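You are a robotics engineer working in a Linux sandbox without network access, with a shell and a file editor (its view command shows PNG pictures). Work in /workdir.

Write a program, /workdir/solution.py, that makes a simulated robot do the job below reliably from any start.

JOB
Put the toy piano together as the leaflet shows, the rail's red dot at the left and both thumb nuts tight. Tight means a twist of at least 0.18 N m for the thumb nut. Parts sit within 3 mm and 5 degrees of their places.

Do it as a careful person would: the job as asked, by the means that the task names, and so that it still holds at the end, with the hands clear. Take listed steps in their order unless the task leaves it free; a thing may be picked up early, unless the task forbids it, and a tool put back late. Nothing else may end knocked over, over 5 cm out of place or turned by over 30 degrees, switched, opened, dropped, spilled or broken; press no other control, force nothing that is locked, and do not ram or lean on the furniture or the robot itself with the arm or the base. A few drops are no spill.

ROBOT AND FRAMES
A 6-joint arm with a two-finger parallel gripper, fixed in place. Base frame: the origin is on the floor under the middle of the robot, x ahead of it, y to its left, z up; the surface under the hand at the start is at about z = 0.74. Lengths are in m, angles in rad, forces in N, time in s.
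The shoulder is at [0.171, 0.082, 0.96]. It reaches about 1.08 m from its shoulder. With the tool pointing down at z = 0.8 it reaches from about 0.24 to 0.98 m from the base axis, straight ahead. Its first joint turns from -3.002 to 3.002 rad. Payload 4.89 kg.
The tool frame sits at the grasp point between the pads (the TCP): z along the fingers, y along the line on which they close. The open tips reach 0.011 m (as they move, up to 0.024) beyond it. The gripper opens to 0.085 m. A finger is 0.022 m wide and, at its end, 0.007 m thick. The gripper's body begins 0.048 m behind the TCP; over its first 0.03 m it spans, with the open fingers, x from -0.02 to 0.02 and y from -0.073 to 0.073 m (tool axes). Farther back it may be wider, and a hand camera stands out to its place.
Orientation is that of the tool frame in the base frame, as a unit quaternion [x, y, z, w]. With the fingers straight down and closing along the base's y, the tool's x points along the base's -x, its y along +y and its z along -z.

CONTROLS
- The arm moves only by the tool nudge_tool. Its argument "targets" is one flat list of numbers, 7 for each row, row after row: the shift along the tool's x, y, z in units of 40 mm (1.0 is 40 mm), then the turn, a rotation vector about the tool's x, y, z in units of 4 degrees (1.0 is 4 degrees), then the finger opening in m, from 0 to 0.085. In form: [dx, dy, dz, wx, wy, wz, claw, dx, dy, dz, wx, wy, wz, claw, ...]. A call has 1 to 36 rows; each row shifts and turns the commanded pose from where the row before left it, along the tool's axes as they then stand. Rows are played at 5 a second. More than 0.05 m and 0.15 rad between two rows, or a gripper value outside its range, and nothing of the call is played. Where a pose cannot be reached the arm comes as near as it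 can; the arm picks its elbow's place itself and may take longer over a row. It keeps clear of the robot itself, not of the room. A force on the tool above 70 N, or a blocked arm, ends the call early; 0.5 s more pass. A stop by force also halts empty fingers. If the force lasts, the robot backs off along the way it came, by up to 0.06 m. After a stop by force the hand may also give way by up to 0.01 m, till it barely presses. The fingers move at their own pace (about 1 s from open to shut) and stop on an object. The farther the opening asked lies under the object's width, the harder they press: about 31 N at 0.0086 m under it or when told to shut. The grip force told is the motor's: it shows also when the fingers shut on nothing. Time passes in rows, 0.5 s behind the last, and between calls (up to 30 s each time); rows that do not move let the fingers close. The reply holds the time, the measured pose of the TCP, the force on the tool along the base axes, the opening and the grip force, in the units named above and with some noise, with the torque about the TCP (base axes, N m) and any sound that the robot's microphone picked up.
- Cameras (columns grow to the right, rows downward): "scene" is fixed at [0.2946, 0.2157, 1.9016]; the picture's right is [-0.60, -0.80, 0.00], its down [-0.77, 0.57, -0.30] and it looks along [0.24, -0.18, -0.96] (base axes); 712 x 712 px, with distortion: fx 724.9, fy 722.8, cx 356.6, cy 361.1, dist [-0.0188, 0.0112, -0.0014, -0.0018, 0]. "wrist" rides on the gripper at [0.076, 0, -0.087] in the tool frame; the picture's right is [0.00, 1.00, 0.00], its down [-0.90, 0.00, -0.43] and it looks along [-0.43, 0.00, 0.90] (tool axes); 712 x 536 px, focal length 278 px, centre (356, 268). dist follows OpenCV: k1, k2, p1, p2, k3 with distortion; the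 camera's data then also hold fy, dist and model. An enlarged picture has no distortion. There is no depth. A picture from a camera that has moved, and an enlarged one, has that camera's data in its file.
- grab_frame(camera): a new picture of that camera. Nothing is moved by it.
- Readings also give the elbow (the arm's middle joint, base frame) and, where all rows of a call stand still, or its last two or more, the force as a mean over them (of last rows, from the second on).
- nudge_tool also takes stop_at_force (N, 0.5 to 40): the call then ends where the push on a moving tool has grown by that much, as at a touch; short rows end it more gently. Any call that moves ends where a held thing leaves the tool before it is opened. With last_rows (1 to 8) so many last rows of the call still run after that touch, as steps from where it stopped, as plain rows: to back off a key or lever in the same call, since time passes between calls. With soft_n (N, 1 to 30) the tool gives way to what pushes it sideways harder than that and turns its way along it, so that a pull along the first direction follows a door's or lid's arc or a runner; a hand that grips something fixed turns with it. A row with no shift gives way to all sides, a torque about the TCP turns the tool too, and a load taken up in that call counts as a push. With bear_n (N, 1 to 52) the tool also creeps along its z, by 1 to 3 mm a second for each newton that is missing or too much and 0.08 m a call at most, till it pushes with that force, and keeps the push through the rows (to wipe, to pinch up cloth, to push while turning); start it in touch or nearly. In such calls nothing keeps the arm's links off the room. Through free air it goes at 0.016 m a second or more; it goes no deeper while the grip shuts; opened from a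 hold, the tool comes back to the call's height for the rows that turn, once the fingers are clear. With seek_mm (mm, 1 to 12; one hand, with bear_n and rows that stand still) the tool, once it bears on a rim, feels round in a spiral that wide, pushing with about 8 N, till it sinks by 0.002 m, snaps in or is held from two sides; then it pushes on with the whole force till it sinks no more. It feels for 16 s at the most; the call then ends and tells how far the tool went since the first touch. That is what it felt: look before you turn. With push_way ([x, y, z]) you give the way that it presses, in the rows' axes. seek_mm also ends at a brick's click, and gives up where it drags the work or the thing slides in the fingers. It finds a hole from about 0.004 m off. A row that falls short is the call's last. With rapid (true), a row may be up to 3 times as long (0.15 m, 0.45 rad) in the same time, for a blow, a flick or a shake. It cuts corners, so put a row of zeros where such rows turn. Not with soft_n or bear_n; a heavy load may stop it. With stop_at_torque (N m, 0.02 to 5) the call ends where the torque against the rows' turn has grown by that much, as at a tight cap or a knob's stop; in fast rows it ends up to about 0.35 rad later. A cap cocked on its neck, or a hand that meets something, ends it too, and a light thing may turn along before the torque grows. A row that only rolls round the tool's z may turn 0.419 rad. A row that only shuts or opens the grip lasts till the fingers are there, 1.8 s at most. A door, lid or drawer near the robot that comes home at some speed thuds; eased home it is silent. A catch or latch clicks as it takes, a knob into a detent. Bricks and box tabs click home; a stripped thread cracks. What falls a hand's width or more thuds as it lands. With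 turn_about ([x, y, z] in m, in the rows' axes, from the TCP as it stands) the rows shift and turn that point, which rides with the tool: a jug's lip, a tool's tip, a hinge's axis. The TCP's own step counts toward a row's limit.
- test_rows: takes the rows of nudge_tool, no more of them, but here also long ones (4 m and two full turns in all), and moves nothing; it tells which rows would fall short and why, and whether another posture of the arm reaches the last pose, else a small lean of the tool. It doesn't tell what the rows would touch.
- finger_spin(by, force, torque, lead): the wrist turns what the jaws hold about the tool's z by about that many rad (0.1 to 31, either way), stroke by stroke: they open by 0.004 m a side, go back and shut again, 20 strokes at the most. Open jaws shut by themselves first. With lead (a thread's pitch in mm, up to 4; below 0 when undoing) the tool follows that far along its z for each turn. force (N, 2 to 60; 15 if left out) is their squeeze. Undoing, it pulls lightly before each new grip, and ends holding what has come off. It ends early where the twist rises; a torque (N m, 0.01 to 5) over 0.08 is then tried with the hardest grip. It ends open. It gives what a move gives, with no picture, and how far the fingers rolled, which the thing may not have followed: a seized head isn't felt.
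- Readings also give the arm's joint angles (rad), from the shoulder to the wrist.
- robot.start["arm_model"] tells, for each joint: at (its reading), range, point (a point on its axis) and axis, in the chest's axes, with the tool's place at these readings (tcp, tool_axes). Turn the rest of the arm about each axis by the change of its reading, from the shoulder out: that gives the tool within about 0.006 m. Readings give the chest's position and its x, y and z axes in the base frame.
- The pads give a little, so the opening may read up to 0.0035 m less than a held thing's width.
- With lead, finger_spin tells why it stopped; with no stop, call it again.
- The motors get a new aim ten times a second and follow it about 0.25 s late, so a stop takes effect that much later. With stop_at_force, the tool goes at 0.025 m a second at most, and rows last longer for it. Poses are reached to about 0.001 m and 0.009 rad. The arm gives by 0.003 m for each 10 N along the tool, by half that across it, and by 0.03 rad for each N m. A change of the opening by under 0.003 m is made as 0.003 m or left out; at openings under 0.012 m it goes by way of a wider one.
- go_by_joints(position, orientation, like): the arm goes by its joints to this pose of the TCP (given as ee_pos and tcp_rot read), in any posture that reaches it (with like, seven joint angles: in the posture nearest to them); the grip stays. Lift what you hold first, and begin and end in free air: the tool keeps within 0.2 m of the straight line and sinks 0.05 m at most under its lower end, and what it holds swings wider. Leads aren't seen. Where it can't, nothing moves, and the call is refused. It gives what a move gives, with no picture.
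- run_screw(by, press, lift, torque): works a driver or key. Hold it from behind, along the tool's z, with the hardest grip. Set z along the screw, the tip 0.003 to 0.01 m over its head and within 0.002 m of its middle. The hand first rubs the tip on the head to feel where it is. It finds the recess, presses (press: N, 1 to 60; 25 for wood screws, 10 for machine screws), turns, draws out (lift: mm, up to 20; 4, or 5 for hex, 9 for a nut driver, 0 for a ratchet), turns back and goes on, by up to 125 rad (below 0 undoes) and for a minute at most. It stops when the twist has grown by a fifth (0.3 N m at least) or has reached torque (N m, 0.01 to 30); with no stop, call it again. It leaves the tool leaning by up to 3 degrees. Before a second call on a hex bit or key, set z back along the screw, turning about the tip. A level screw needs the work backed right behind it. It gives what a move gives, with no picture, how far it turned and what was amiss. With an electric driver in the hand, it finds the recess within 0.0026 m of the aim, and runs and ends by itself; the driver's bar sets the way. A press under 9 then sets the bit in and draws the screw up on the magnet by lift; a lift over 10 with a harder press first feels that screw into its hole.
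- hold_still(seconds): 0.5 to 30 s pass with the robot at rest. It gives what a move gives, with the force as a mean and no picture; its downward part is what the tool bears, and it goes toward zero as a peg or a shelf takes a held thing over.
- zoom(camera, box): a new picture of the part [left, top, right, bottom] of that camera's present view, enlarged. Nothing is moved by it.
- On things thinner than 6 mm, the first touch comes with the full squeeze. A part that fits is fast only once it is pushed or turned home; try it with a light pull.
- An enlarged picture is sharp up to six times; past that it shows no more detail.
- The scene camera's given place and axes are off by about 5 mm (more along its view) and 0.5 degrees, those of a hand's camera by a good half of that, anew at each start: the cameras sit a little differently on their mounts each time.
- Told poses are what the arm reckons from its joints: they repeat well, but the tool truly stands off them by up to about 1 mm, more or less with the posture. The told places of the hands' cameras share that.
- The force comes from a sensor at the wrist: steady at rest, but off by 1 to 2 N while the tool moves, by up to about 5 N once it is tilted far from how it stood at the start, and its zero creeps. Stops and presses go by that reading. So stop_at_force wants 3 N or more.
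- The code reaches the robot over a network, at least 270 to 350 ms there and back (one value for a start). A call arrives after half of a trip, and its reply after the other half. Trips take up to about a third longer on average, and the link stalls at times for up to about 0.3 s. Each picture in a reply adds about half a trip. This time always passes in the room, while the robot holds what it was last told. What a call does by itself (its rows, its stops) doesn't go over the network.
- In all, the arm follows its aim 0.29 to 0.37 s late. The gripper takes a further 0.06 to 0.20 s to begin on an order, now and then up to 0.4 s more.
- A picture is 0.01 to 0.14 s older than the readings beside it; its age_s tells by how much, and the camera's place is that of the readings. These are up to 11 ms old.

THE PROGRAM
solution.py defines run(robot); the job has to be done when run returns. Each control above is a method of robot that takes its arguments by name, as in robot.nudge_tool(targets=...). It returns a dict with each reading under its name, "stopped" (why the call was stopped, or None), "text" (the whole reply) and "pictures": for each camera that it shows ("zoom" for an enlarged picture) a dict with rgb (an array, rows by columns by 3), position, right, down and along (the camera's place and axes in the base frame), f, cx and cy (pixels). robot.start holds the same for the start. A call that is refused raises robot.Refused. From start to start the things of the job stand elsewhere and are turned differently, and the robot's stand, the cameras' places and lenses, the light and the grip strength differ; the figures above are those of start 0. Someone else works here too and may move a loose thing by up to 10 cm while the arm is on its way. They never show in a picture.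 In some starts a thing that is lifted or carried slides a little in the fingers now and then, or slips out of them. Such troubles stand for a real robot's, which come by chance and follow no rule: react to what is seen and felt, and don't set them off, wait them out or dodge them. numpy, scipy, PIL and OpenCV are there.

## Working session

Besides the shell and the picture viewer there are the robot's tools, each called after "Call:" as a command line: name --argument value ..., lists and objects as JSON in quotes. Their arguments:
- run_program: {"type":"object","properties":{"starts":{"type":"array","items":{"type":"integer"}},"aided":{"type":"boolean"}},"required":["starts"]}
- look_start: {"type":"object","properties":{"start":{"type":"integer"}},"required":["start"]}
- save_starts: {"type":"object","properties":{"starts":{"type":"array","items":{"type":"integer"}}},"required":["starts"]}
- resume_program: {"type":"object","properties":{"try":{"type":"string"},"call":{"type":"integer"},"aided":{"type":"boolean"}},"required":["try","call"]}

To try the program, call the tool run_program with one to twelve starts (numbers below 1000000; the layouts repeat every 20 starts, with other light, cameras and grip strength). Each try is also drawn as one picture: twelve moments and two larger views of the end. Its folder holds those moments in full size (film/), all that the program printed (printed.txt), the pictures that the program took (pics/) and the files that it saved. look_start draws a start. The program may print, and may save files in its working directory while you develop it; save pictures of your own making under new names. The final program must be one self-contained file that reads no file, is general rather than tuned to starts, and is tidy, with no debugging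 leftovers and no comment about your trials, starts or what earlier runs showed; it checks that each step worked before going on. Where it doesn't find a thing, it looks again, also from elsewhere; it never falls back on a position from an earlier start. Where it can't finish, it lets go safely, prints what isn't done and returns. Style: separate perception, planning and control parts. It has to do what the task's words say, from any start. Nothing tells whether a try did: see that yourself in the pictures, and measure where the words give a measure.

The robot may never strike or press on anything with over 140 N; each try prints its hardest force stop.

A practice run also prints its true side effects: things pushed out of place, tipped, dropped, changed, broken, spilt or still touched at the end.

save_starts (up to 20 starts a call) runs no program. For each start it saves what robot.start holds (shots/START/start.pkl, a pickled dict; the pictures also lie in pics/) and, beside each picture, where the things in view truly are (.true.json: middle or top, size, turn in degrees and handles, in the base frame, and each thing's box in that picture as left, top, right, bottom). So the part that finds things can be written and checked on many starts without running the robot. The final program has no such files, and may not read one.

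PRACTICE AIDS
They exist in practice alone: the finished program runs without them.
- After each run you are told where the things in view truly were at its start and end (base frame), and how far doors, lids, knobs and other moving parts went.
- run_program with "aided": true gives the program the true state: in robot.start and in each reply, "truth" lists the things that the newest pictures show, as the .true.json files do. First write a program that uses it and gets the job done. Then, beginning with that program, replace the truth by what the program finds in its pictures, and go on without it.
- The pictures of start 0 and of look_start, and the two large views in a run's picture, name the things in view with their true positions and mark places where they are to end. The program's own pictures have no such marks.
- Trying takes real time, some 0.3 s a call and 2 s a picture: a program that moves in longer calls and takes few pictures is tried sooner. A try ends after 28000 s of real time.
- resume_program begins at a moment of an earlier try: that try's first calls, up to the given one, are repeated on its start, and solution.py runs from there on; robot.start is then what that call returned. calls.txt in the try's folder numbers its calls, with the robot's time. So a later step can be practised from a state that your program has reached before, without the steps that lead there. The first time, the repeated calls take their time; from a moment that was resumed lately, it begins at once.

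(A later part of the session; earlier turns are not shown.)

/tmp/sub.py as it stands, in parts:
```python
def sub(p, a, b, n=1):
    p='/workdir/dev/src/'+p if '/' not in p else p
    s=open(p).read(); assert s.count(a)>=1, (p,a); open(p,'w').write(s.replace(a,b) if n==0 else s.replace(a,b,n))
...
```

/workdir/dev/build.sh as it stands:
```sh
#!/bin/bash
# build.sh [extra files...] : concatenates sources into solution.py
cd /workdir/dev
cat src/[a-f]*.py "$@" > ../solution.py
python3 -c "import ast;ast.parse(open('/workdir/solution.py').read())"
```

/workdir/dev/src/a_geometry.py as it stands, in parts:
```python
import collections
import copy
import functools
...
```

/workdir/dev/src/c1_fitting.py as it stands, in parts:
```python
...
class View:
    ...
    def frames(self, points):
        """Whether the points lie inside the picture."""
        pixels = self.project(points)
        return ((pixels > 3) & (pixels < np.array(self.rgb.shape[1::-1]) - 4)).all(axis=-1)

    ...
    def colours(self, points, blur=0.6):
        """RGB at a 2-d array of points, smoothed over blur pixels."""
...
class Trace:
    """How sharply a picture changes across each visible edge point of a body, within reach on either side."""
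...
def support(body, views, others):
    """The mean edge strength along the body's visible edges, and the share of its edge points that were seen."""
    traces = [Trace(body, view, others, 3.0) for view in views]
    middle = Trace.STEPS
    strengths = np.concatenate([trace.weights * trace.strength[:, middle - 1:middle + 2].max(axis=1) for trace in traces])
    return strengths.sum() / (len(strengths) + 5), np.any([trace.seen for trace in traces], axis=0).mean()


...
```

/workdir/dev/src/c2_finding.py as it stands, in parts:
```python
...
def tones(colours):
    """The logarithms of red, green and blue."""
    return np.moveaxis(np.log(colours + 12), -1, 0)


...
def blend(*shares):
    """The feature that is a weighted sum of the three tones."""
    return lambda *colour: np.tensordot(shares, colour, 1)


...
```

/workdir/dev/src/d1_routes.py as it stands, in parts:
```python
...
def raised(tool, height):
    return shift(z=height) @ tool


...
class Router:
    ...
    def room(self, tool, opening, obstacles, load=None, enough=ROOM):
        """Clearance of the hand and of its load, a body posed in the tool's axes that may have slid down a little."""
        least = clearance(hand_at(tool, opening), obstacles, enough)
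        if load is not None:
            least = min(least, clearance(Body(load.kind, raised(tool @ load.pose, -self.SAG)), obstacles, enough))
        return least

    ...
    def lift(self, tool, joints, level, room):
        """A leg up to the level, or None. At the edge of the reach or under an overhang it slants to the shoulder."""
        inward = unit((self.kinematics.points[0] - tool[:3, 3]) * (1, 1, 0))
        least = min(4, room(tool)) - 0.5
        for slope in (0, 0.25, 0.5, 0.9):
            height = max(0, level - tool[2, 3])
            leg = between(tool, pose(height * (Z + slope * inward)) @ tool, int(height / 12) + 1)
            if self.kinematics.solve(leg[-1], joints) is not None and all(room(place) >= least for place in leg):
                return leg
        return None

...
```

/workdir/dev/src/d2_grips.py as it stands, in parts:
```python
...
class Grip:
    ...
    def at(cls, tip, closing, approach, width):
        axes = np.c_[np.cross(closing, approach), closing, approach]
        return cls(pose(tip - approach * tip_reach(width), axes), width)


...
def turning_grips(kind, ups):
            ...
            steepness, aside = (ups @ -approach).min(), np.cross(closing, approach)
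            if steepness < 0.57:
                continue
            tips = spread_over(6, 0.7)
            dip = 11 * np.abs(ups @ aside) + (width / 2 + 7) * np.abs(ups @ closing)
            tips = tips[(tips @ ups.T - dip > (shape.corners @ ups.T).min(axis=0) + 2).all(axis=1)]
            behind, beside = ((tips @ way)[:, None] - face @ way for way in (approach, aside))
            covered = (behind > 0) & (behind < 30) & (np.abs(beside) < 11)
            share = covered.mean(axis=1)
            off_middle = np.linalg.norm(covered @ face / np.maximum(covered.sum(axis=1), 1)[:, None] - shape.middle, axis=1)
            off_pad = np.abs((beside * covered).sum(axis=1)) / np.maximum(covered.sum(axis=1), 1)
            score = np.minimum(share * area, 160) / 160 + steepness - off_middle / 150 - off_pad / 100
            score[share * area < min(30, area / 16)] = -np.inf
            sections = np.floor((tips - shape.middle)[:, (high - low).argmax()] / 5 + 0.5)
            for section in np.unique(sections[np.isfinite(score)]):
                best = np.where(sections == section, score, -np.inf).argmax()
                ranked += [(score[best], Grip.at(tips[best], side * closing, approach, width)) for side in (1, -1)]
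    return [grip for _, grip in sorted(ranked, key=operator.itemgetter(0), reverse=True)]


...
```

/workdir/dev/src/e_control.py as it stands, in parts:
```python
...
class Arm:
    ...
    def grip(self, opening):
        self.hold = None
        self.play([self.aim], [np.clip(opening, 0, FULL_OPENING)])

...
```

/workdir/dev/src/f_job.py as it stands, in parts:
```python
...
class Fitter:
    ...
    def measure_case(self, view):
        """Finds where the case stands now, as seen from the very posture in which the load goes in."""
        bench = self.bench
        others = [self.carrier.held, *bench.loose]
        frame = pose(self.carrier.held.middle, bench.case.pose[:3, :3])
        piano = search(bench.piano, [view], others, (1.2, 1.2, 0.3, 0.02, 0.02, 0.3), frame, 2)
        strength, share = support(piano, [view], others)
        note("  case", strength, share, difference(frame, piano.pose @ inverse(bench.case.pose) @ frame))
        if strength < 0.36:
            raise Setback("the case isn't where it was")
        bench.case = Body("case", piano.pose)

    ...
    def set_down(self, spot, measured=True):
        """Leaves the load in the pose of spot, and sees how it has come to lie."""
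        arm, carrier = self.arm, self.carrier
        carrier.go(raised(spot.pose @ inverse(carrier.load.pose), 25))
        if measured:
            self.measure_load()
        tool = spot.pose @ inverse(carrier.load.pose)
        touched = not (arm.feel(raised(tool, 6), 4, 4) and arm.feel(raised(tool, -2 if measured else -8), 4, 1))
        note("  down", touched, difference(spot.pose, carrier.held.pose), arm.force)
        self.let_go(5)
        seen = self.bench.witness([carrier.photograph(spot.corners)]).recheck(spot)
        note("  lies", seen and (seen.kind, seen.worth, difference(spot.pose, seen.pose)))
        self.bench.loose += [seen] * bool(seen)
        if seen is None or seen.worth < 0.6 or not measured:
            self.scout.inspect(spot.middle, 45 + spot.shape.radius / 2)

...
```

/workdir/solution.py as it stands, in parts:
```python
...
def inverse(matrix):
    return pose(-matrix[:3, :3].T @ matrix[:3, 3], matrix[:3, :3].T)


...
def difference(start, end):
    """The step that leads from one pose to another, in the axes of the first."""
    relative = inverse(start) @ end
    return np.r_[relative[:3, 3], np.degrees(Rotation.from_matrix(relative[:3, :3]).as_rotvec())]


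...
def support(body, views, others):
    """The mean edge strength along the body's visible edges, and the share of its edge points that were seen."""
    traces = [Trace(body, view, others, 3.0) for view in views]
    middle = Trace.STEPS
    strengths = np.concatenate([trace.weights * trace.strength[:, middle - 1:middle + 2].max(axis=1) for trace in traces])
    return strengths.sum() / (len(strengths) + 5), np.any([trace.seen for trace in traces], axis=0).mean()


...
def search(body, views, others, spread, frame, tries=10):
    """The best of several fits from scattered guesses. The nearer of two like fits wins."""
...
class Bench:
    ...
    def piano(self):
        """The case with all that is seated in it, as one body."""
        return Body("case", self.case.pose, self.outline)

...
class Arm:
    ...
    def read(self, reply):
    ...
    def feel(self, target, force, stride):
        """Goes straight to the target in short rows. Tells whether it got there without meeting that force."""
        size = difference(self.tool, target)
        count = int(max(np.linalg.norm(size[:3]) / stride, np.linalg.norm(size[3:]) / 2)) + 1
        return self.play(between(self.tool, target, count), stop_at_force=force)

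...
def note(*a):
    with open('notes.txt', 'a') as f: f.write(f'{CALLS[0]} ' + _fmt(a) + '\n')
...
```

```bash
cd /workdir/dev && cat src/c2_finding.py
```

```text
# =============================================================================
# Perception: finding the case, the mat and the loose parts.
# =============================================================================

class Chart:
    """A level grid of cells in some frame, on which pictures are laid as if seen from straight above."""

    def __init__(self, frame, xs, ys, cell):
        self.frame, self.cell = frame, cell
        x, y = np.meshgrid(np.arange(*xs, cell), np.arange(*ys, cell))
        self.grid = np.dstack([x, y, np.zeros_like(x)]).astype(float)
        self.points = carry(frame, self.grid)

    def covers(self, point):
        return np.linalg.norm((self.points - point)[..., :2], axis=2).min() < self.cell

    def paint(self, views, height, obstacles=(), look=np.float32):
        """What look makes of the colours at that height, mostly from the steepest views, and where they are known."""
        points = self.points + np.multiply.outer(height, Z)
        sparse = points[::3, ::3]
        total, weights = np.zeros((1, 1, 1)), np.zeros(points.shape[:2])
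        for view in views:
            shown = view.shows(sparse.reshape(-1, 3), obstacles).reshape(sparse.shape[:2])
            steep = unit(view.eye - sparse)[..., 2].clip(0) ** 10
            weight = cv2.resize(cv2.erode(steep * shown, np.ones((3, 3))), weights.shape[::-1])
            blur = max(0.5, 0.5 * self.cell / view.pixel_size(sparse[shown].mean(axis=0))) if shown.any() else 1
            total = total + weight[..., None] * look(view.colours(points, blur))
            weights += weight
        return (total / (weights[..., None] + 1e-12)).astype(np.float32), weights > 1e-5

    def uncovered(self, bodies):
        """The cells over which none of the bodies stands."""
        free = np.ones(self.points.shape[:2], bool)
        for body in bodies:
            near = np.linalg.norm(self.points - body.middle, axis=2) < body.shape.radius + 80
            free[near] &= ~stands_over(body, self.points[near])
        return free

    def peaks(self, scores, headings, length, width, count):
        """The poses of the count best scores, no two of them within one bar."""
        found = []
        while len(found) < count and scores.max() > 0:
            cell = np.unravel_index(scores.argmax(), scores.shape)
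            place = pose(self.grid[cell]) @ turn(Z, headings[cell])
            found.append(self.frame @ place)
            scores[(np.abs(carry(inverse(place), self.grid))[..., :2] < (0.7 * length, width / 2 + 8)).all(axis=2)] = 0
        return found

    def outlines(self, layer_at, lying, count):
        """The count best places for a part that lies so about the origin, by the edges round its top faces.

        For a height over the part's foot, layer_at gives the two parts of the edge field and where the hue is right.
        """
        points, along = carry(lying.pose, lying.shape.points), lying.shape.along @ lying.pose[:3, :3].T
        on_top = (lying.shape.normals @ lying.pose[2, :3]).max(axis=1) > 0.99
        heights, reach = np.rint(points[:, 2] - points[:, 2].min()), int(lying.shape.radius / self.cell) + 1

        def gathered(channel, offsets, weights):
            total = 0
            for height in np.unique(heights[on_top]):
                level, kernel = on_top & (heights == height), np.zeros((2 * reach + 1, 2 * reach + 1), np.float32)
                np.add.at(kernel, tuple(np.rint(offsets[level, 1::-1] / self.cell).astype(int).T + reach), weights[level])
                total = total + cv2.filter2D(layer_at(height)[channel], -1, kernel)
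            return total

        best, headings = np.zeros((2, *self.points.shape[:2]))
        for angle in range(0, 360, 5):
            rim, across = carry(turn(Z, angle), points), -(carry(turn(Z, angle), along) @ (1, 1j, 0)) ** 2
            score = gathered(0, rim, across.real) + gathered(1, rim, across.imag)
            score *= gathered(2, 0.7 * rim, np.abs(across))
            headings[score > best] = angle
            best = np.maximum(best, score)
        return self.peaks(best, headings, 2 * lying.shape.radius, 0, count)

    def bars(self, feature, known, length, width, count):
        """The count best places for a bar in which feature stands out on all sides."""
        size = int(np.hypot(*feature.shape))
        long, wide, rim = (2 * round(mm / self.cell / 2) + 1 for mm in (length - 4, width - 3, 3))
        along, aside = (round((mm / 2 + 5) / self.cell) for mm in (length, width))
        filled = np.where(known, feature, np.median(feature[known])).astype(np.float32)
        best, headings = np.zeros(feature.shape, np.float32), np.zeros(feature.shape)
        for angle in np.arange(0, 180, np.clip(450 / length, 2, 6) if length > width else 45):
            matrix = cv2.getRotationMatrix2D((feature.shape[1] / 2, feature.shape[0] / 2), angle, 1)
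            matrix[:, 2] += (size - feature.shape[1]) / 2, (size - feature.shape[0]) / 2
            turned = cv2.warpAffine(filled, matrix, (size, size), borderMode=cv2.BORDER_REPLICATE)
            flank, end = cv2.blur(turned, (long, rim)), cv2.blur(turned, (rim, wide))
            around = np.array([np.roll(flank, aside, 0), np.roll(flank, -aside, 0),
                               np.roll(end, along, 1), np.roll(end, -along, 1)])
            contrast = cv2.blur(turned, (long, wide)) - (around.max(axis=0) + around.mean(axis=0)) / 2
            contrast = cv2.warpAffine(contrast, matrix, feature.shape[::-1], flags=cv2.WARP_INVERSE_MAP) * known
            headings[contrast > best] = angle
            best = np.maximum(best, contrast)
        return self.peaks(best, headings, length, width, count)


def tones(colours):
    """The logarithms of red, green and blue."""
    return np.moveaxis(np.log(colours + 12), -1, 0)


def edge_field(colours):
    """At each cell, the way across its edge as a complex number of twice that angle, of size 1 if it is distinct."""
    shades = np.log(colours + 40)
    slopes = cv2.Scharr(shades, -1, 1, 0) + 1j * cv2.Scharr(shades, -1, 0, 1)
    edges = (slopes ** 2).sum(axis=2) / 32 ** 2
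    size = np.abs(edges)
    crest = np.clip(size / (cv2.dilate(size, np.ones((3, 3))) + 1e-12) * 2 - 0.4, 0, 1)
    return edges / (size + 0.03 ** 2) * crest


def find_case(views):
    """The case, found by its green bed between red walls, or None."""
    chart = Chart(shift(z=TABLE_HEIGHT + MAT_THICKNESS), (-200, 1100), (-1000, 900), 3.0)
    colours, known = chart.paint(views, 25)
    red, green, blue = tones(colours)
    bed = np.clip(green - red, -0.6, 0.4)
    guesses = [Body("case", place @ turn(Z, angle) @ shift(y=35))
               for place in chart.bars(bed, known, 191, 123, 2) for angle in (0, 180)]
    fitted = [fit(guess, views, (), (12, 12, 3, 0.05, 0.05, 4), 24) for guess in guesses]
    best = max(fitted, key=lambda case: merit(case, views, ()), default=None)
    return best if best and merit(best, views, ()) > 0.5 else None


def relocate(piano, views):
    """The piano after a shove: it is fitted where its cheeks and its lid cover the most red."""
    tops = np.vstack([box((-114, -100, 100, 114), range(-100, 1, 20), [CHEEK_TOP]),
                      box(range(-116, 117, 29), (52, 99), [LID_TOP])])
    shoves = itertools.product(range(-120, 121, 8), range(-120, 121, 8), range(-30, 31, 5))
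    poses = np.array([piano.pose @ shift(x, y) @ turn(Z, angle) for x, y, angle in shoves])
    points = np.array([carry(where, tops) for where in poses])
    redness = sum(np.clip(blend(1, -1, 0)(*tones(view.colours(points))), 0, 0.8) * view.frames(points) for view in views)
    guesses = [Body("case", where, piano.shape) for where in poses[np.argsort(-redness.mean(axis=1))[:6]]]
    return max((fit(guess, views, (), (8, 8, 0.3, 0.02, 0.02, 3), 16) for guess in guesses),
               key=lambda found: merit(found, views, ()))


def find_mat(views, case):
    """The grey-green mat that the case stands on."""
    chart = Chart(case.pose, (-640, 640), (-320, 280), 4.0)
    colours, known = chart.paint(views, 0, [case])
    red, green, blue = tones(colours)
    coolness = np.where(known, np.clip((green + blue) / 2 - red, -0.3, 0), -0.3 * ~stands_over(case, chart.points))
    size = (SHAPES["mat"].high - SHAPES["mat"].low)[:2] / chart.cell
    middle = chart.points.reshape(-1, 3)[cv2.blur(coolness, tuple(size.astype(int))).argmax()]
    return fit(Body("mat", pose(middle, case.pose[:3, :3])), views, [case], (10, 10, 0.3, 0.02, 0.02, 2), 24)


SURE, LIKELY = 0.7, 0.5
WHITE_KEYS = ("right-notched key", "twin-notched key", "left-notched key", "plain key")


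class Family:
    """Parts that look alike from afar.

    How many there are, the worth that leaves no doubt, which tones they may have, the ways they can lie,
    and the bars that they show as: (height, length, width, feature).
    """

    def __init__(self, kinds, count, sure, hue, lies, bars):
        self.kinds, self.count, self.sure, self.hue, self.lies, self.bars = kinds, count, sure, hue, lies, bars


def mottle(red, green, blue):
    return np.minimum(1, 3 * sum(np.hypot(*np.gradient(hue)) for hue in (red - blue, green - blue, red - green)))


def darkness(red, green, blue):
    return np.clip(np.median(green) - green, 0, 1.2)


def warmth(red, green, blue):
    return np.clip(red - green, -0.05, 0.08) + np.clip(red - blue, -0.1, 0.3) / 3


def blend(*shares):
    """The feature that is a weighted sum of the three tones."""
    return lambda *colour: np.tensordot(shares, colour, 1)


def is_ivory(red, green, blue):
    return (green > 4.6) & (abs(red - green - 0.04) < 0.1) & (abs(green - blue - 0.07) < 0.13)


def is_black(red, green, blue):
    return (green < 4.6) & (abs(red - green - 0.08) < 0.22)


def is_brass(red, green, blue):
    return (green - blue > 0.55) & (red - green < 0.7)


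def is_wood(red, green, blue):
    return (green > 4.4) & (abs(red - green - 0.1) < 0.2)


RAIL_LIES = [shift(x=x) @ turn(X, roll) for x in range(-36, 37, 12) for roll in (0, 90)]
KEY_LIES = [turn(Z, 90) @ turn(Y, roll) for roll in (0, 90, -90)]
NUT_LIES = [np.eye(4), turn(Z, 15), turn(X, 180)] + [turn(Z, way) @ turn(X, tilt)
                                                     for tilt in (30, 60, 90) for way in range(0, 180, 30)]
FAMILIES = [
    Family(("rail",), 1, 0.75, is_wood, RAIL_LIES, [(12, 240, 27, mottle), (12, 238, 24, blend(1, 0, 1))]),
    Family(WHITE_KEYS, 8, 0.8, is_ivory, KEY_LIES, [(16, 120, 19, blend(0, 0, 1))]),
    Family(("sharp key",), 5, 0.65, is_black, KEY_LIES,
           [(14, 75, 13, darkness), (12, 76, 21, darkness), (6, 72, 28, darkness)]),
    Family(("thumb nut",), 2, 0.7, is_brass, NUT_LIES, [(12, 23, 23, blend(1, 0, -2))]),
    Family(("music rest",), 1, 0.65, is_wood, [np.eye(4), turn(X, 90)],
           [(12, 122, 21, warmth), (40, 118, 36, warmth), (73, 90, 6, blend(1, 0, 0)), (4, 110, 72, blend(1, 0, 0))]),
]


def family_of(kind):
    return next(family for family in FAMILIES if kind in family.kinds)


def laid_down(body, mat):
    """The body, raised or lowered and tilted till it rests on the mat, on the table or across the mat's edge."""
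    poses = [pose(body.middle) @ step((0, 0, 0, *tilt, 0)) @ pose(-body.middle) @ body.pose
             for angle in np.arange(-12, 12.1, 1.5) for tilt in angle * long_axis(body)[[1, 0]][None] * (1, -1)]
    lifts = []
    for where in poses:
        points = carry(inverse(mat.pose) @ where, body.shape.points)
        over = ((points > mat.shape.low) & (points < mat.shape.high))[:, :2].all(axis=1)
        lifts.append((np.where(over, 0, -MAT_THICKNESS) - points[:, 2]).max())
    best = np.argmin(lifts)
    return Body(body.kind, shift(z=lifts[best]) @ poses[best], body.shape)


def long_axis(body):
    """The level direction in which the body is longest."""
    return np.r_[np.linalg.svd((body.corners - body.middle)[:, :2])[2][0], 0]


def lying_frame(body):
    """Level axes at the body's middle, x along its length."""
    return pose(body.middle) @ turn(Z, heading(long_axis(body)))


def best_views(point, views, others, count):
    """The views that show the point largest."""
    shown = [view for view in views if view.shows(point[None], others)[0]]
    return sorted(shown, key=lambda view: view.pixel_size(point) / unit(view.eye - point)[2] ** 1.5)[:count]


def with_stand(body):
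    """The stand that an upright music rest is in, as a list."""
    upright = body.kind == "music rest" and body.pose[2, 2] > 0.9
    return [Body("stand", body.pose)] if upright else []


def variants(body):
    """Every part of the body's family, each way round, that would fill the same box."""
    flips = [np.eye(4), turn(X, 180), turn(Y, 180), turn(Z, 180)]
    centred = body.pose @ pose(body.shape.middle)
    return [Body(kind, centred @ flip @ pose(-SHAPES[kind].middle))
            for kind in family_of(body.kind).kinds for flip in flips]


def agree(one, other, tolerance):
    """Whether two bodies are the same part in the same pose, within tolerance in mm and degrees."""
    return one.kind == other.kind and np.abs(difference(one.pose, other.pose)).max() < tolerance


class Witness:
    """Tells from some views which loose part lies at a place and how, among other things on or beside the mat."""

    def __init__(self, views, others, mat):
        self.views, self.others, self.mat = views, others, mat

    def worth(self, body):
        """The merit, less where the part lies oddly or sinks into something, or isn't as dark as a sharp key is.

        Of the music rest's two like faces, the one toward the player counts as its front.
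        """
        solid = [other for other in self.others if (body.kind, other.kind) != ("music rest", "stand")]
        depth = -clearance(body, [self.mat, Body("table", self.mat.pose), *solid], 0)
        value = merit(body, self.views, self.others + with_stand(body)) + 0.04 * (body.pose[2, 2] > 0.9)
        value -= 0.12 * (body.kind == "music rest" and body.pose[:3, 1] @ self.mat.pose[:3, 1] < -0.5)
        if body.kind == "sharp key" and len(self.views) > 1:
            inside = carry(body.pose, [[(0, y, z) for y in range(-55, 10, 5)] for z in (3, 9, 14)])
            shades = [np.median(view.colours(inside)[..., 1], axis=1).min() / np.percentile(view.rgb[..., 1], 75)
                      for view in self.views]
            value -= 0.6 * max(0, min(shades) - 0.25)
        return value - 0.06 * np.clip(depth - 2, 0, 5)

    def best_guess(self, guesses, spread, reach, belief=None):
        """The guess that is borne out best once it is fitted. In doubt, one that agrees with the belief wins."""
        def fitted(guess, scale):
            body = fit(guess, self.views, self.others + with_stand(guess), scale * np.array(spread), scale * reach,
                       lying_frame(guess))
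            body.worth = self.worth(body)
            return body

        def score(body):
            return body.worth + 0.04 * (belief is not None and agree(body, belief, 25))

        def best_variant(body):
            return max([body] + [fitted(rival, 0.6) for rival in variants(body) if body.worth > 0.38], key=score)

        best = best_variant(max((fitted(guess, 1) for guess in guesses), key=score))
        if len(self.views) > 1 and 0.38 < best.worth < family_of(best.kind).sure:
            leaning = self.freely_fitted(best)
            if leaning.worth > max(0.62, best.worth + 0.06):
                return best_variant(leaning)
        return best

    def freely_fitted(self, body):
        """The part, fitted with leave to lean any way."""
        frame = lying_frame(body)
        corners = carry(inverse(frame), body.corners)
        arms = [np.linalg.norm(np.cross(corners, axis), axis=1).max() for axis in (X, Y, Z)]
        found = search(body, self.views, self.others, np.r_[3, 3, 3, np.degrees(5 / np.array(arms))], frame, 14)
        found.worth = self.worth(found)
        return found

    def identify(self, kinds, lies, place):
        """Which of the kinds lies at a bar's place, and how."""
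        guesses = [laid_down(Body(kind, place @ turn(Z, angle) @ lie @ pose(-SHAPES[kind].middle)), self.mat)
                   for kind, lie, angle in itertools.product(kinds, lies, (0, 180))]
        return self.best_guess(guesses, (5, 4, 0.7, 1.5, 1, 4), 10)

    def recheck(self, body):
        """The part as these views show it, or None if it isn't there."""
        found = self.best_guess(variants(body), (2, 2, 0.3, 0.5, 0.2, 2), 7, body)
        return found if found.worth > LIKELY else None


def doubtful(body):
    """Whether a loose part calls for a closer look."""
    return body.worth < family_of(body.kind).sure or body.pose[2, 2] < 0.97


def find_at_seat(seat, views, others):
    """The part on its pins or, failing that, anyhow near its seat; None if it isn't seen."""
    frame = pose(seat.middle)
    found = search(seat, views, others, (0.5, 0.5, 4, 3, 1.5, 8 if seat.kind == "thumb nut" else 0.4), frame)
    if found.worth < LIKELY:
        found = search(Body(seat.kind, raised(seat.pose, 10)), views, others, (4, 4, 7, 6, 10, 4), frame, 30)
    return found if found.worth > 0.45 else None


def find_in_hand(held, view, others, pads):
    """The held part as the view shows it. If it isn't plainly where it was gripped, it may have slid down or turned."""
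    found = search(held, [view], others, (1.5, 0.4, 1, 1, 2, 0.7), pads, 6)
    if found.worth < 0.55 or np.abs(difference(pads, found.pose @ inverse(held.pose) @ pads)).max() > 1.8:
        for slide in (0, 4, 8, 12, 16):
            lower = Body(held.kind, raised(held.pose, -slide))
            rival = search(lower, [view], others, (2, 0.4, 2, 1.2, 6, 1), pads, 8)
            found = rival if rival.worth > found.worth + 0.015 else found
    return found


def is_home(body, seat):
    return (np.linalg.norm(body.middle - seat.middle) < 2.6
            and np.abs(difference(seat.pose, body.pose)[3:5]).max() < 4)


def on_stud(part, seat):
    """Whether a part is a thumb nut that sits upright on the stud of its seat."""
    off = np.abs(carry(inverse(seat.pose), part.pose[:3, 3]))
    return part.kind == seat.kind == "thumb nut" and part.pose[2, 2] > 0.97 and (off < (2.5, 2.5, 14)).all()


def by_bars(family, count, chart, views, others):
    """Places at which a part of the family may lie, going by its colour, the likeliest first."""
    ranked = []
    for height, length, width, feature in family.bars:
        colours, known = chart.paint(views, height, [body for body in others if body.kind == "case"])
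        known &= chart.uncovered(others)
        if known.any():
            ranked += enumerate(chart.bars(feature(*tones(colours)), known, length, width, count))
    return [(place, family.lies) for _, place in sorted(ranked, key=operator.itemgetter(0))]


def by_outlines(family, count, chart, views, others, mat):
    """Places at which a part of the family may lie, and how, going by its edges. Shadows don't mislead this."""
    floor = np.where(stands_over(mat, chart.points), 0, -MAT_THICKNESS)
    free = ndimage.minimum_filter(chart.uncovered(others), 3)

    def look(colours):
        tinted = family.hue(*tones(colours))
        edges = edge_field(colours) * ndimage.maximum_filter(tinted, 5)
        return cv2.GaussianBlur(np.dstack([edges.real, edges.imag, tinted]), (0, 0), 0.7)

    @functools.cache
    def layer_at(height):
        return cv2.split(chart.paint(views, floor + height, others, look)[0] * free[..., None])

    kind, ranked = family.kinds[0], []
    for lie in family.lies:
        places = chart.outlines(layer_at, Body(kind, lie @ pose(-SHAPES[kind].middle)), count)
        ranked += enumerate((place, [lie]) for place in places)
    return [guess for _, guess in sorted(ranked, key=operator.itemgetter(0))]


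def find_parts(family, count, chart, views, mat, others, believed=()):
    """Up to count parts of a family within the chart, apart from the other things, the surest first."""
    def sure():
        return [body for body in found if body.worth > SURE]

    def look_into(guesses):
        for place, lies in guesses:
            near = best_views(place[:3, 3] + 10 * Z, views, others, 3)
            if near and len(sure()) < count and not any(stands_over(body, place[:3, 3]) for body in sure()):
                found.append(Witness(near, others + sure(), mat).identify(family.kinds, lies, place))

    found = list(believed)
    if "sharp key" in family.kinds:
        look_into(by_outlines(family, count + 2, chart, views, others, mat))
    if len(sure()) < count:
        look_into(by_bars(family, count + 7, chart, views, others))
    return credible(found, others)[:count]


def credible(bodies, others):
    """Those of the bodies that can all be there among the others, the surest first."""
    kept = []
    for body in sorted(bodies, key=operator.attrgetter("worth"), reverse=True):
        if body.worth > LIKELY and not any(overlap(body, other) for other in others + kept):
            kept.append(body)
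    return kept


def stands_over(body, points):
    """Whether the points lie within the body's box, as seen from above."""
    local = carry(inverse(body.pose), points * (1, 1, 0) + body.middle * Z)
    return ((local > body.shape.low - 1) & (local < body.shape.high + 1)).all(axis=-1)


def overlap(one, other):
    """Whether two bodies can't both be there."""
    cores = carry(one.pose, [solid.corners.mean(axis=0) for solid in one.shape.solids])
    return other.distance(cores).min() < -1 or clearance(one, [other], 1) < -3
```

```bash
cd /workdir/dev && cat /tmp/sub.py && cat > /tmp/e1.py <<'E'
exec(open('/tmp/sub.py').read())
sub('d1_routes.py', """        least = min(4, room(tool)) - 0.5
""", """        present = room(tool)
        least = min(4, present, 1.3 * present) - 0.5
""")
sub('f_job.py', """        touched = not (arm.feel(raised(tool, 6), 4, 4) and arm.feel(raised(tool, -2 if measured else -8), 4, 1))
        note("  down", touched, difference""", """        if arm.feel(raised(tool, 6), 4, 4):
            arm.feel(raised(tool, -2 if measured else -8), 4, 1)
        note("  down", difference""")
sub('f_job.py', """        strength, share = support(piano, [view], others)
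        note("  case", strength, share, difference(frame, piano.pose @ inverse(bench.case.pose) @ frame))
        if strength < 0.36:""", """        note("  case", *support(piano, [view], others), difference(frame, piano.pose @ inverse(bench.case.pose) @ frame))
        if support(piano, [view], others)[0] < 0.36:""")
E
grep -n "src" /tmp/sub.py; cd src && python3 /tmp/e1.py; cd ..; cat > finalize.py <<'E'
"""Writes the final solution.py: the sources without the development notes."""
import ast, glob, re, builtins
text = ''.join(open(f).read() for f in sorted(glob.glob('/workdir/dev/src/[a-f]*.py')))
lines = [l for l in text.split('\n') if not re.match(r'\s*(note|dump)\(', l)]
text = '\n'.join(lines)
tree = ast.parse(text)
assert not re.search(r'\b(note|dump|traceback|pickle|open\()\b', text), re.findall(r'.*\b(?:note|dump|traceback|pickle)\b.*', text)
for n, l in enumerate(lines, 1):
    if len(l) > 120: print('long', n, len(l), l.strip()[:150])
    if l.rstrip() != l: print('trailing', n)
loads = [n.id for n in ast.walk(tree) if isinstance(n, ast.Name) and isinstance(n.ctx, ast.Load)] + [n.attr for n in ast.walk(tree) if isinstance(n, ast.Attribute) and isinstance(n.ctx, ast.Load)]
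for n in ast.walk(tree):
    if isinstance(n, (ast.FunctionDef, ast.ClassDef)) and n.name not in loads and not n.name.startswith('__'): print('unused def', n.name)
    if isinstance(n, ast.Attribute) and isinstance(n.ctx, ast.Store) and n.attr not in loads: print('unused attr', n.attr)
    if isinstance(n, ast.FunctionDef):
        used = {m.id for m in ast.walk(n) if isinstance(m, ast.Name) and isinstance(m.ctx, ast.Load)}
        made = {m.id for m in ast.walk(n) if isinstance(m, ast.Name) and isinstance(m.ctx, ast.Store)} | {a.arg for a in n.args.args}
        for v in made - used - {'self', 'cls'}:
            if not v.startswith('_'): print('unused local', n.name, v)
for n in ast.walk(tree):
    if isinstance(n, ast.Name) and isinstance(n.ctx, ast.Store) and n.id not in loads and not n.id.startswith('_'): print('unused name', n.id)
    if isinstance(n, (ast.Import, ast.ImportFrom)):
        for a in n.names:
            if (a.asname or a.name) not in loads: print('unused import', a.name)
made = {n.id for n in ast.walk(tree) if isinstance(n, ast.Name) and isinstance(n.ctx, ast.Store)} | {n.name for n in ast.walk(tree) if isinstance(n, (ast.FunctionDef, ast.ClassDef, ast.ExceptHandler))} | {n.arg for n in ast.walk(tree) if isinstance(n, ast.arg)} | {a.asname or a.name for n in ast.walk(tree) if isinstance(n, (ast.Import, ast.ImportFrom)) for a in n.names} | set(dir(builtins))
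print('undefined', {n.id for n in ast.walk(tree) if isinstance(n, ast.Name)} - made)
open('/workdir/solution.py', 'w').write(text)
print(len(lines), 'lines')
E
python3 finalize.py
```

```text
def sub(p, a, b, n=1):
    p='/workdir/dev/src/'+p if '/' not in p else p
    s=open(p).read(); assert s.count(a)>=1, (p,a); open(p,'w').write(s.replace(a,b) if n==0 else s.replace(a,b,n))
def between_(p, a, b, new):
    p='/workdir/dev/src/'+p if '/' not in p else p
    s=open(p).read(); i=s.index(a); j=s.index(b,i) if b else len(s); open(p,'w').write(s[:i]+new+s[j:])
2:    p='/workdir/dev/src/'+p if '/' not in p else p
5:    p='/workdir/dev/src/'+p if '/' not in p else p
long 522 122 strengths = np.concatenate([trace.weights * trace.strength[:, middle - 1:middle + 2].max(axis=1) for trace in traces])
long 638 122 np.add.at(kernel, tuple(np.rint(offsets[level, 1::-1] / self.cell).astype(int).T + reach), weights[level])
long 707 121 redness = sum(np.clip(blend(1, -1, 0)(*tones(view.colours(points))), 0, 0.8) * view.frames(points) for view in views)
long 1263 122 """Legs (lists of poses) from start to end, or None. rooms tell the clearance as the hand sets out and arrives."""
long 1507 124 off_middle = np.linalg.norm(covered @ face / np.maximum(covered.sum(axis=1), 1)[:, None] - shape.middle, axis=1)
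long 1696 121 """Ways to bring a part into the open, the plainest first: a part to move and its plan or drag, if it has one."""
long 1770 122 """The pose that the next row starts from. The arm lands with some scatter, so a miss is only half made up for."""
long 1848 121 """Rolls forward with the fingers shut and back with them wide, count times, or till the twist reaches torque."""
unused local find_case blue
unused local darkness red
unused local darkness blue
unused local is_black blue
unused local is_wood blue
unused def run
undefined set()
2365 lines
```

```bash
cd /workdir/dev && cat > /tmp/e2.py <<'E'
exec(open('/tmp/sub.py').read())
sub('c1_fitting.py', """    middle = Trace.STEPS
    strengths = np.concatenate([trace.weights * trace.strength[:, middle - 1:middle + 2].max(axis=1) for trace in traces])
""", """    middle = slice(Trace.STEPS - 1, Trace.STEPS + 2)
    strengths = np.concatenate([trace.weights * trace.strength[:, middle].max(axis=1) for trace in traces])
""")
sub('c2_finding.py', """                np.add.at(kernel, tuple(np.rint(offsets[level, 1::-1] / self.cell).astype(int).T + reach), weights[level])
""", """                cells = np.rint(offsets[level, 1::-1] / self.cell).astype(int) + reach
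                np.add.at(kernel, tuple(cells.T), weights[level])
""")
sub('c2_finding.py', """    redness = sum(np.clip(blend(1, -1, 0)(*tones(view.colours(points))), 0, 0.8) * view.frames(points) for view in views)
""", """    redness = sum(np.clip(blend(1, -1, 0)(*tones(view.colours(points))), 0, 0.8) * view.frames(points)
                  for view in views)
""")
sub('c2_finding.py', """    red, green, blue = tones(colours)
    bed =""", """    red, green, _ = tones(colours)
    bed =""")
sub('d1_routes.py', '''"""Legs (lists of poses) from start to end, or None. rooms tell the clearance as the hand sets out and arrives."""''',
 '''"""Legs (lists of poses) from start to end, or None. rooms tell the clearance on setting out and arriving."""''')
sub('d2_grips.py', """            share = covered.mean(axis=1)
            off_middle = np.linalg.norm(covered @ face / np.maximum(covered.sum(axis=1), 1)[:, None] - shape.middle, axis=1)
            off_pad = np.abs((beside * covered).sum(axis=1)) / np.maximum(covered.sum(axis=1), 1)
""", """            share, count = covered.mean(axis=1), np.maximum(covered.sum(axis=1), 1)
            off_middle = np.linalg.norm(covered @ face / count[:, None] - shape.middle, axis=1)
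            off_pad = np.abs((beside * covered).sum(axis=1)) / count
""")
sub('d2_grips.py', '''"""Ways to bring a part into the open, the plainest first: a part to move and its plan or drag, if it has one."""''',
 '''"""Ways to bring a part into the open, the plainest first: a part to move and its plan or drag, or None."""''')
sub('e_control.py', '''"""The pose that the next row starts from. The arm lands with some scatter, so a miss is only half made up for."""''',
 '''"""The pose that the next row starts from. The arm lands with some scatter, so half a miss is made up for."""''')
sub('e_control.py', '''"""Rolls forward with the fingers shut and back with them wide, count times, or till the twist reaches torque."""''',
 '''"""Rolls on with the fingers shut and back with them wide, count times or till the twist reaches torque."""''')
sub('a_geometry.py', 'import collections\n', '''"""Puts the toy piano together: eight white keys, five sharps, the rail, two thumb nuts and the music rest.

Perception fits edge models of the kit to pictures from the hand's camera.
Planning chooses grips, places and routes that are within reach and keep clear of things.
Control plays poses as rows of nudge_tool and watches the force and the grip.
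The job, at the end of the file, goes through the leaflet's steps and checks each one.
"""

import collections
''')
E
python3 /tmp/e2.py; grep -n "counts\b\|count in zip" src/d2_grips.py | head; python3 finalize.py; grep -n "#" ../solution.py | grep -v "# ====" 
```

```text
167:            counts = np.minimum(30, (high - low + 2 * margin) / spacing).astype(int) + 1
168:            lines = [np.linspace(a - margin, b + margin, count) for a, b, count in zip(low, high, counts)]
unused local darkness blue
unused local darkness red
unused local is_black blue
unused local is_wood blue
unused def run
undefined set()
2375 lines
23:# Geometry. Lengths are in mm, angles in degrees, poses are 4 x 4 matrices.
185:# Models of the kit and of the hand.
186:# Kit axes: x to the player's right, y away from the player, z up.
192:PIN_ROW = 13.0        # y of the pins under the keys' tails, and of the studs
355:# Perception: fitting the models' edges to pictures from the hand's camera.
586:# Perception: finding the case, the mat and the loose parts.
1022:# Perception: finding a part that has fallen and lies anyhow, on or against other things.
1135:# Planning: reach, clearance, routes and grips.
1142:    # For readings of the second joint, the reading of the first at which the elbow meets the robot's body.
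1565:    PATIENCE = 15.0  # seconds of computing for each way of taking a part
1744:# Control: the arm, the fingers and the hand's camera.
1951:# The job: looking for the parts, fitting them, and what to do after a setback.
```

```bash
cd /workdir/dev && cp -r src ../backup/src_10 && ./build.sh devtools.py
```

```text
(no output)
```

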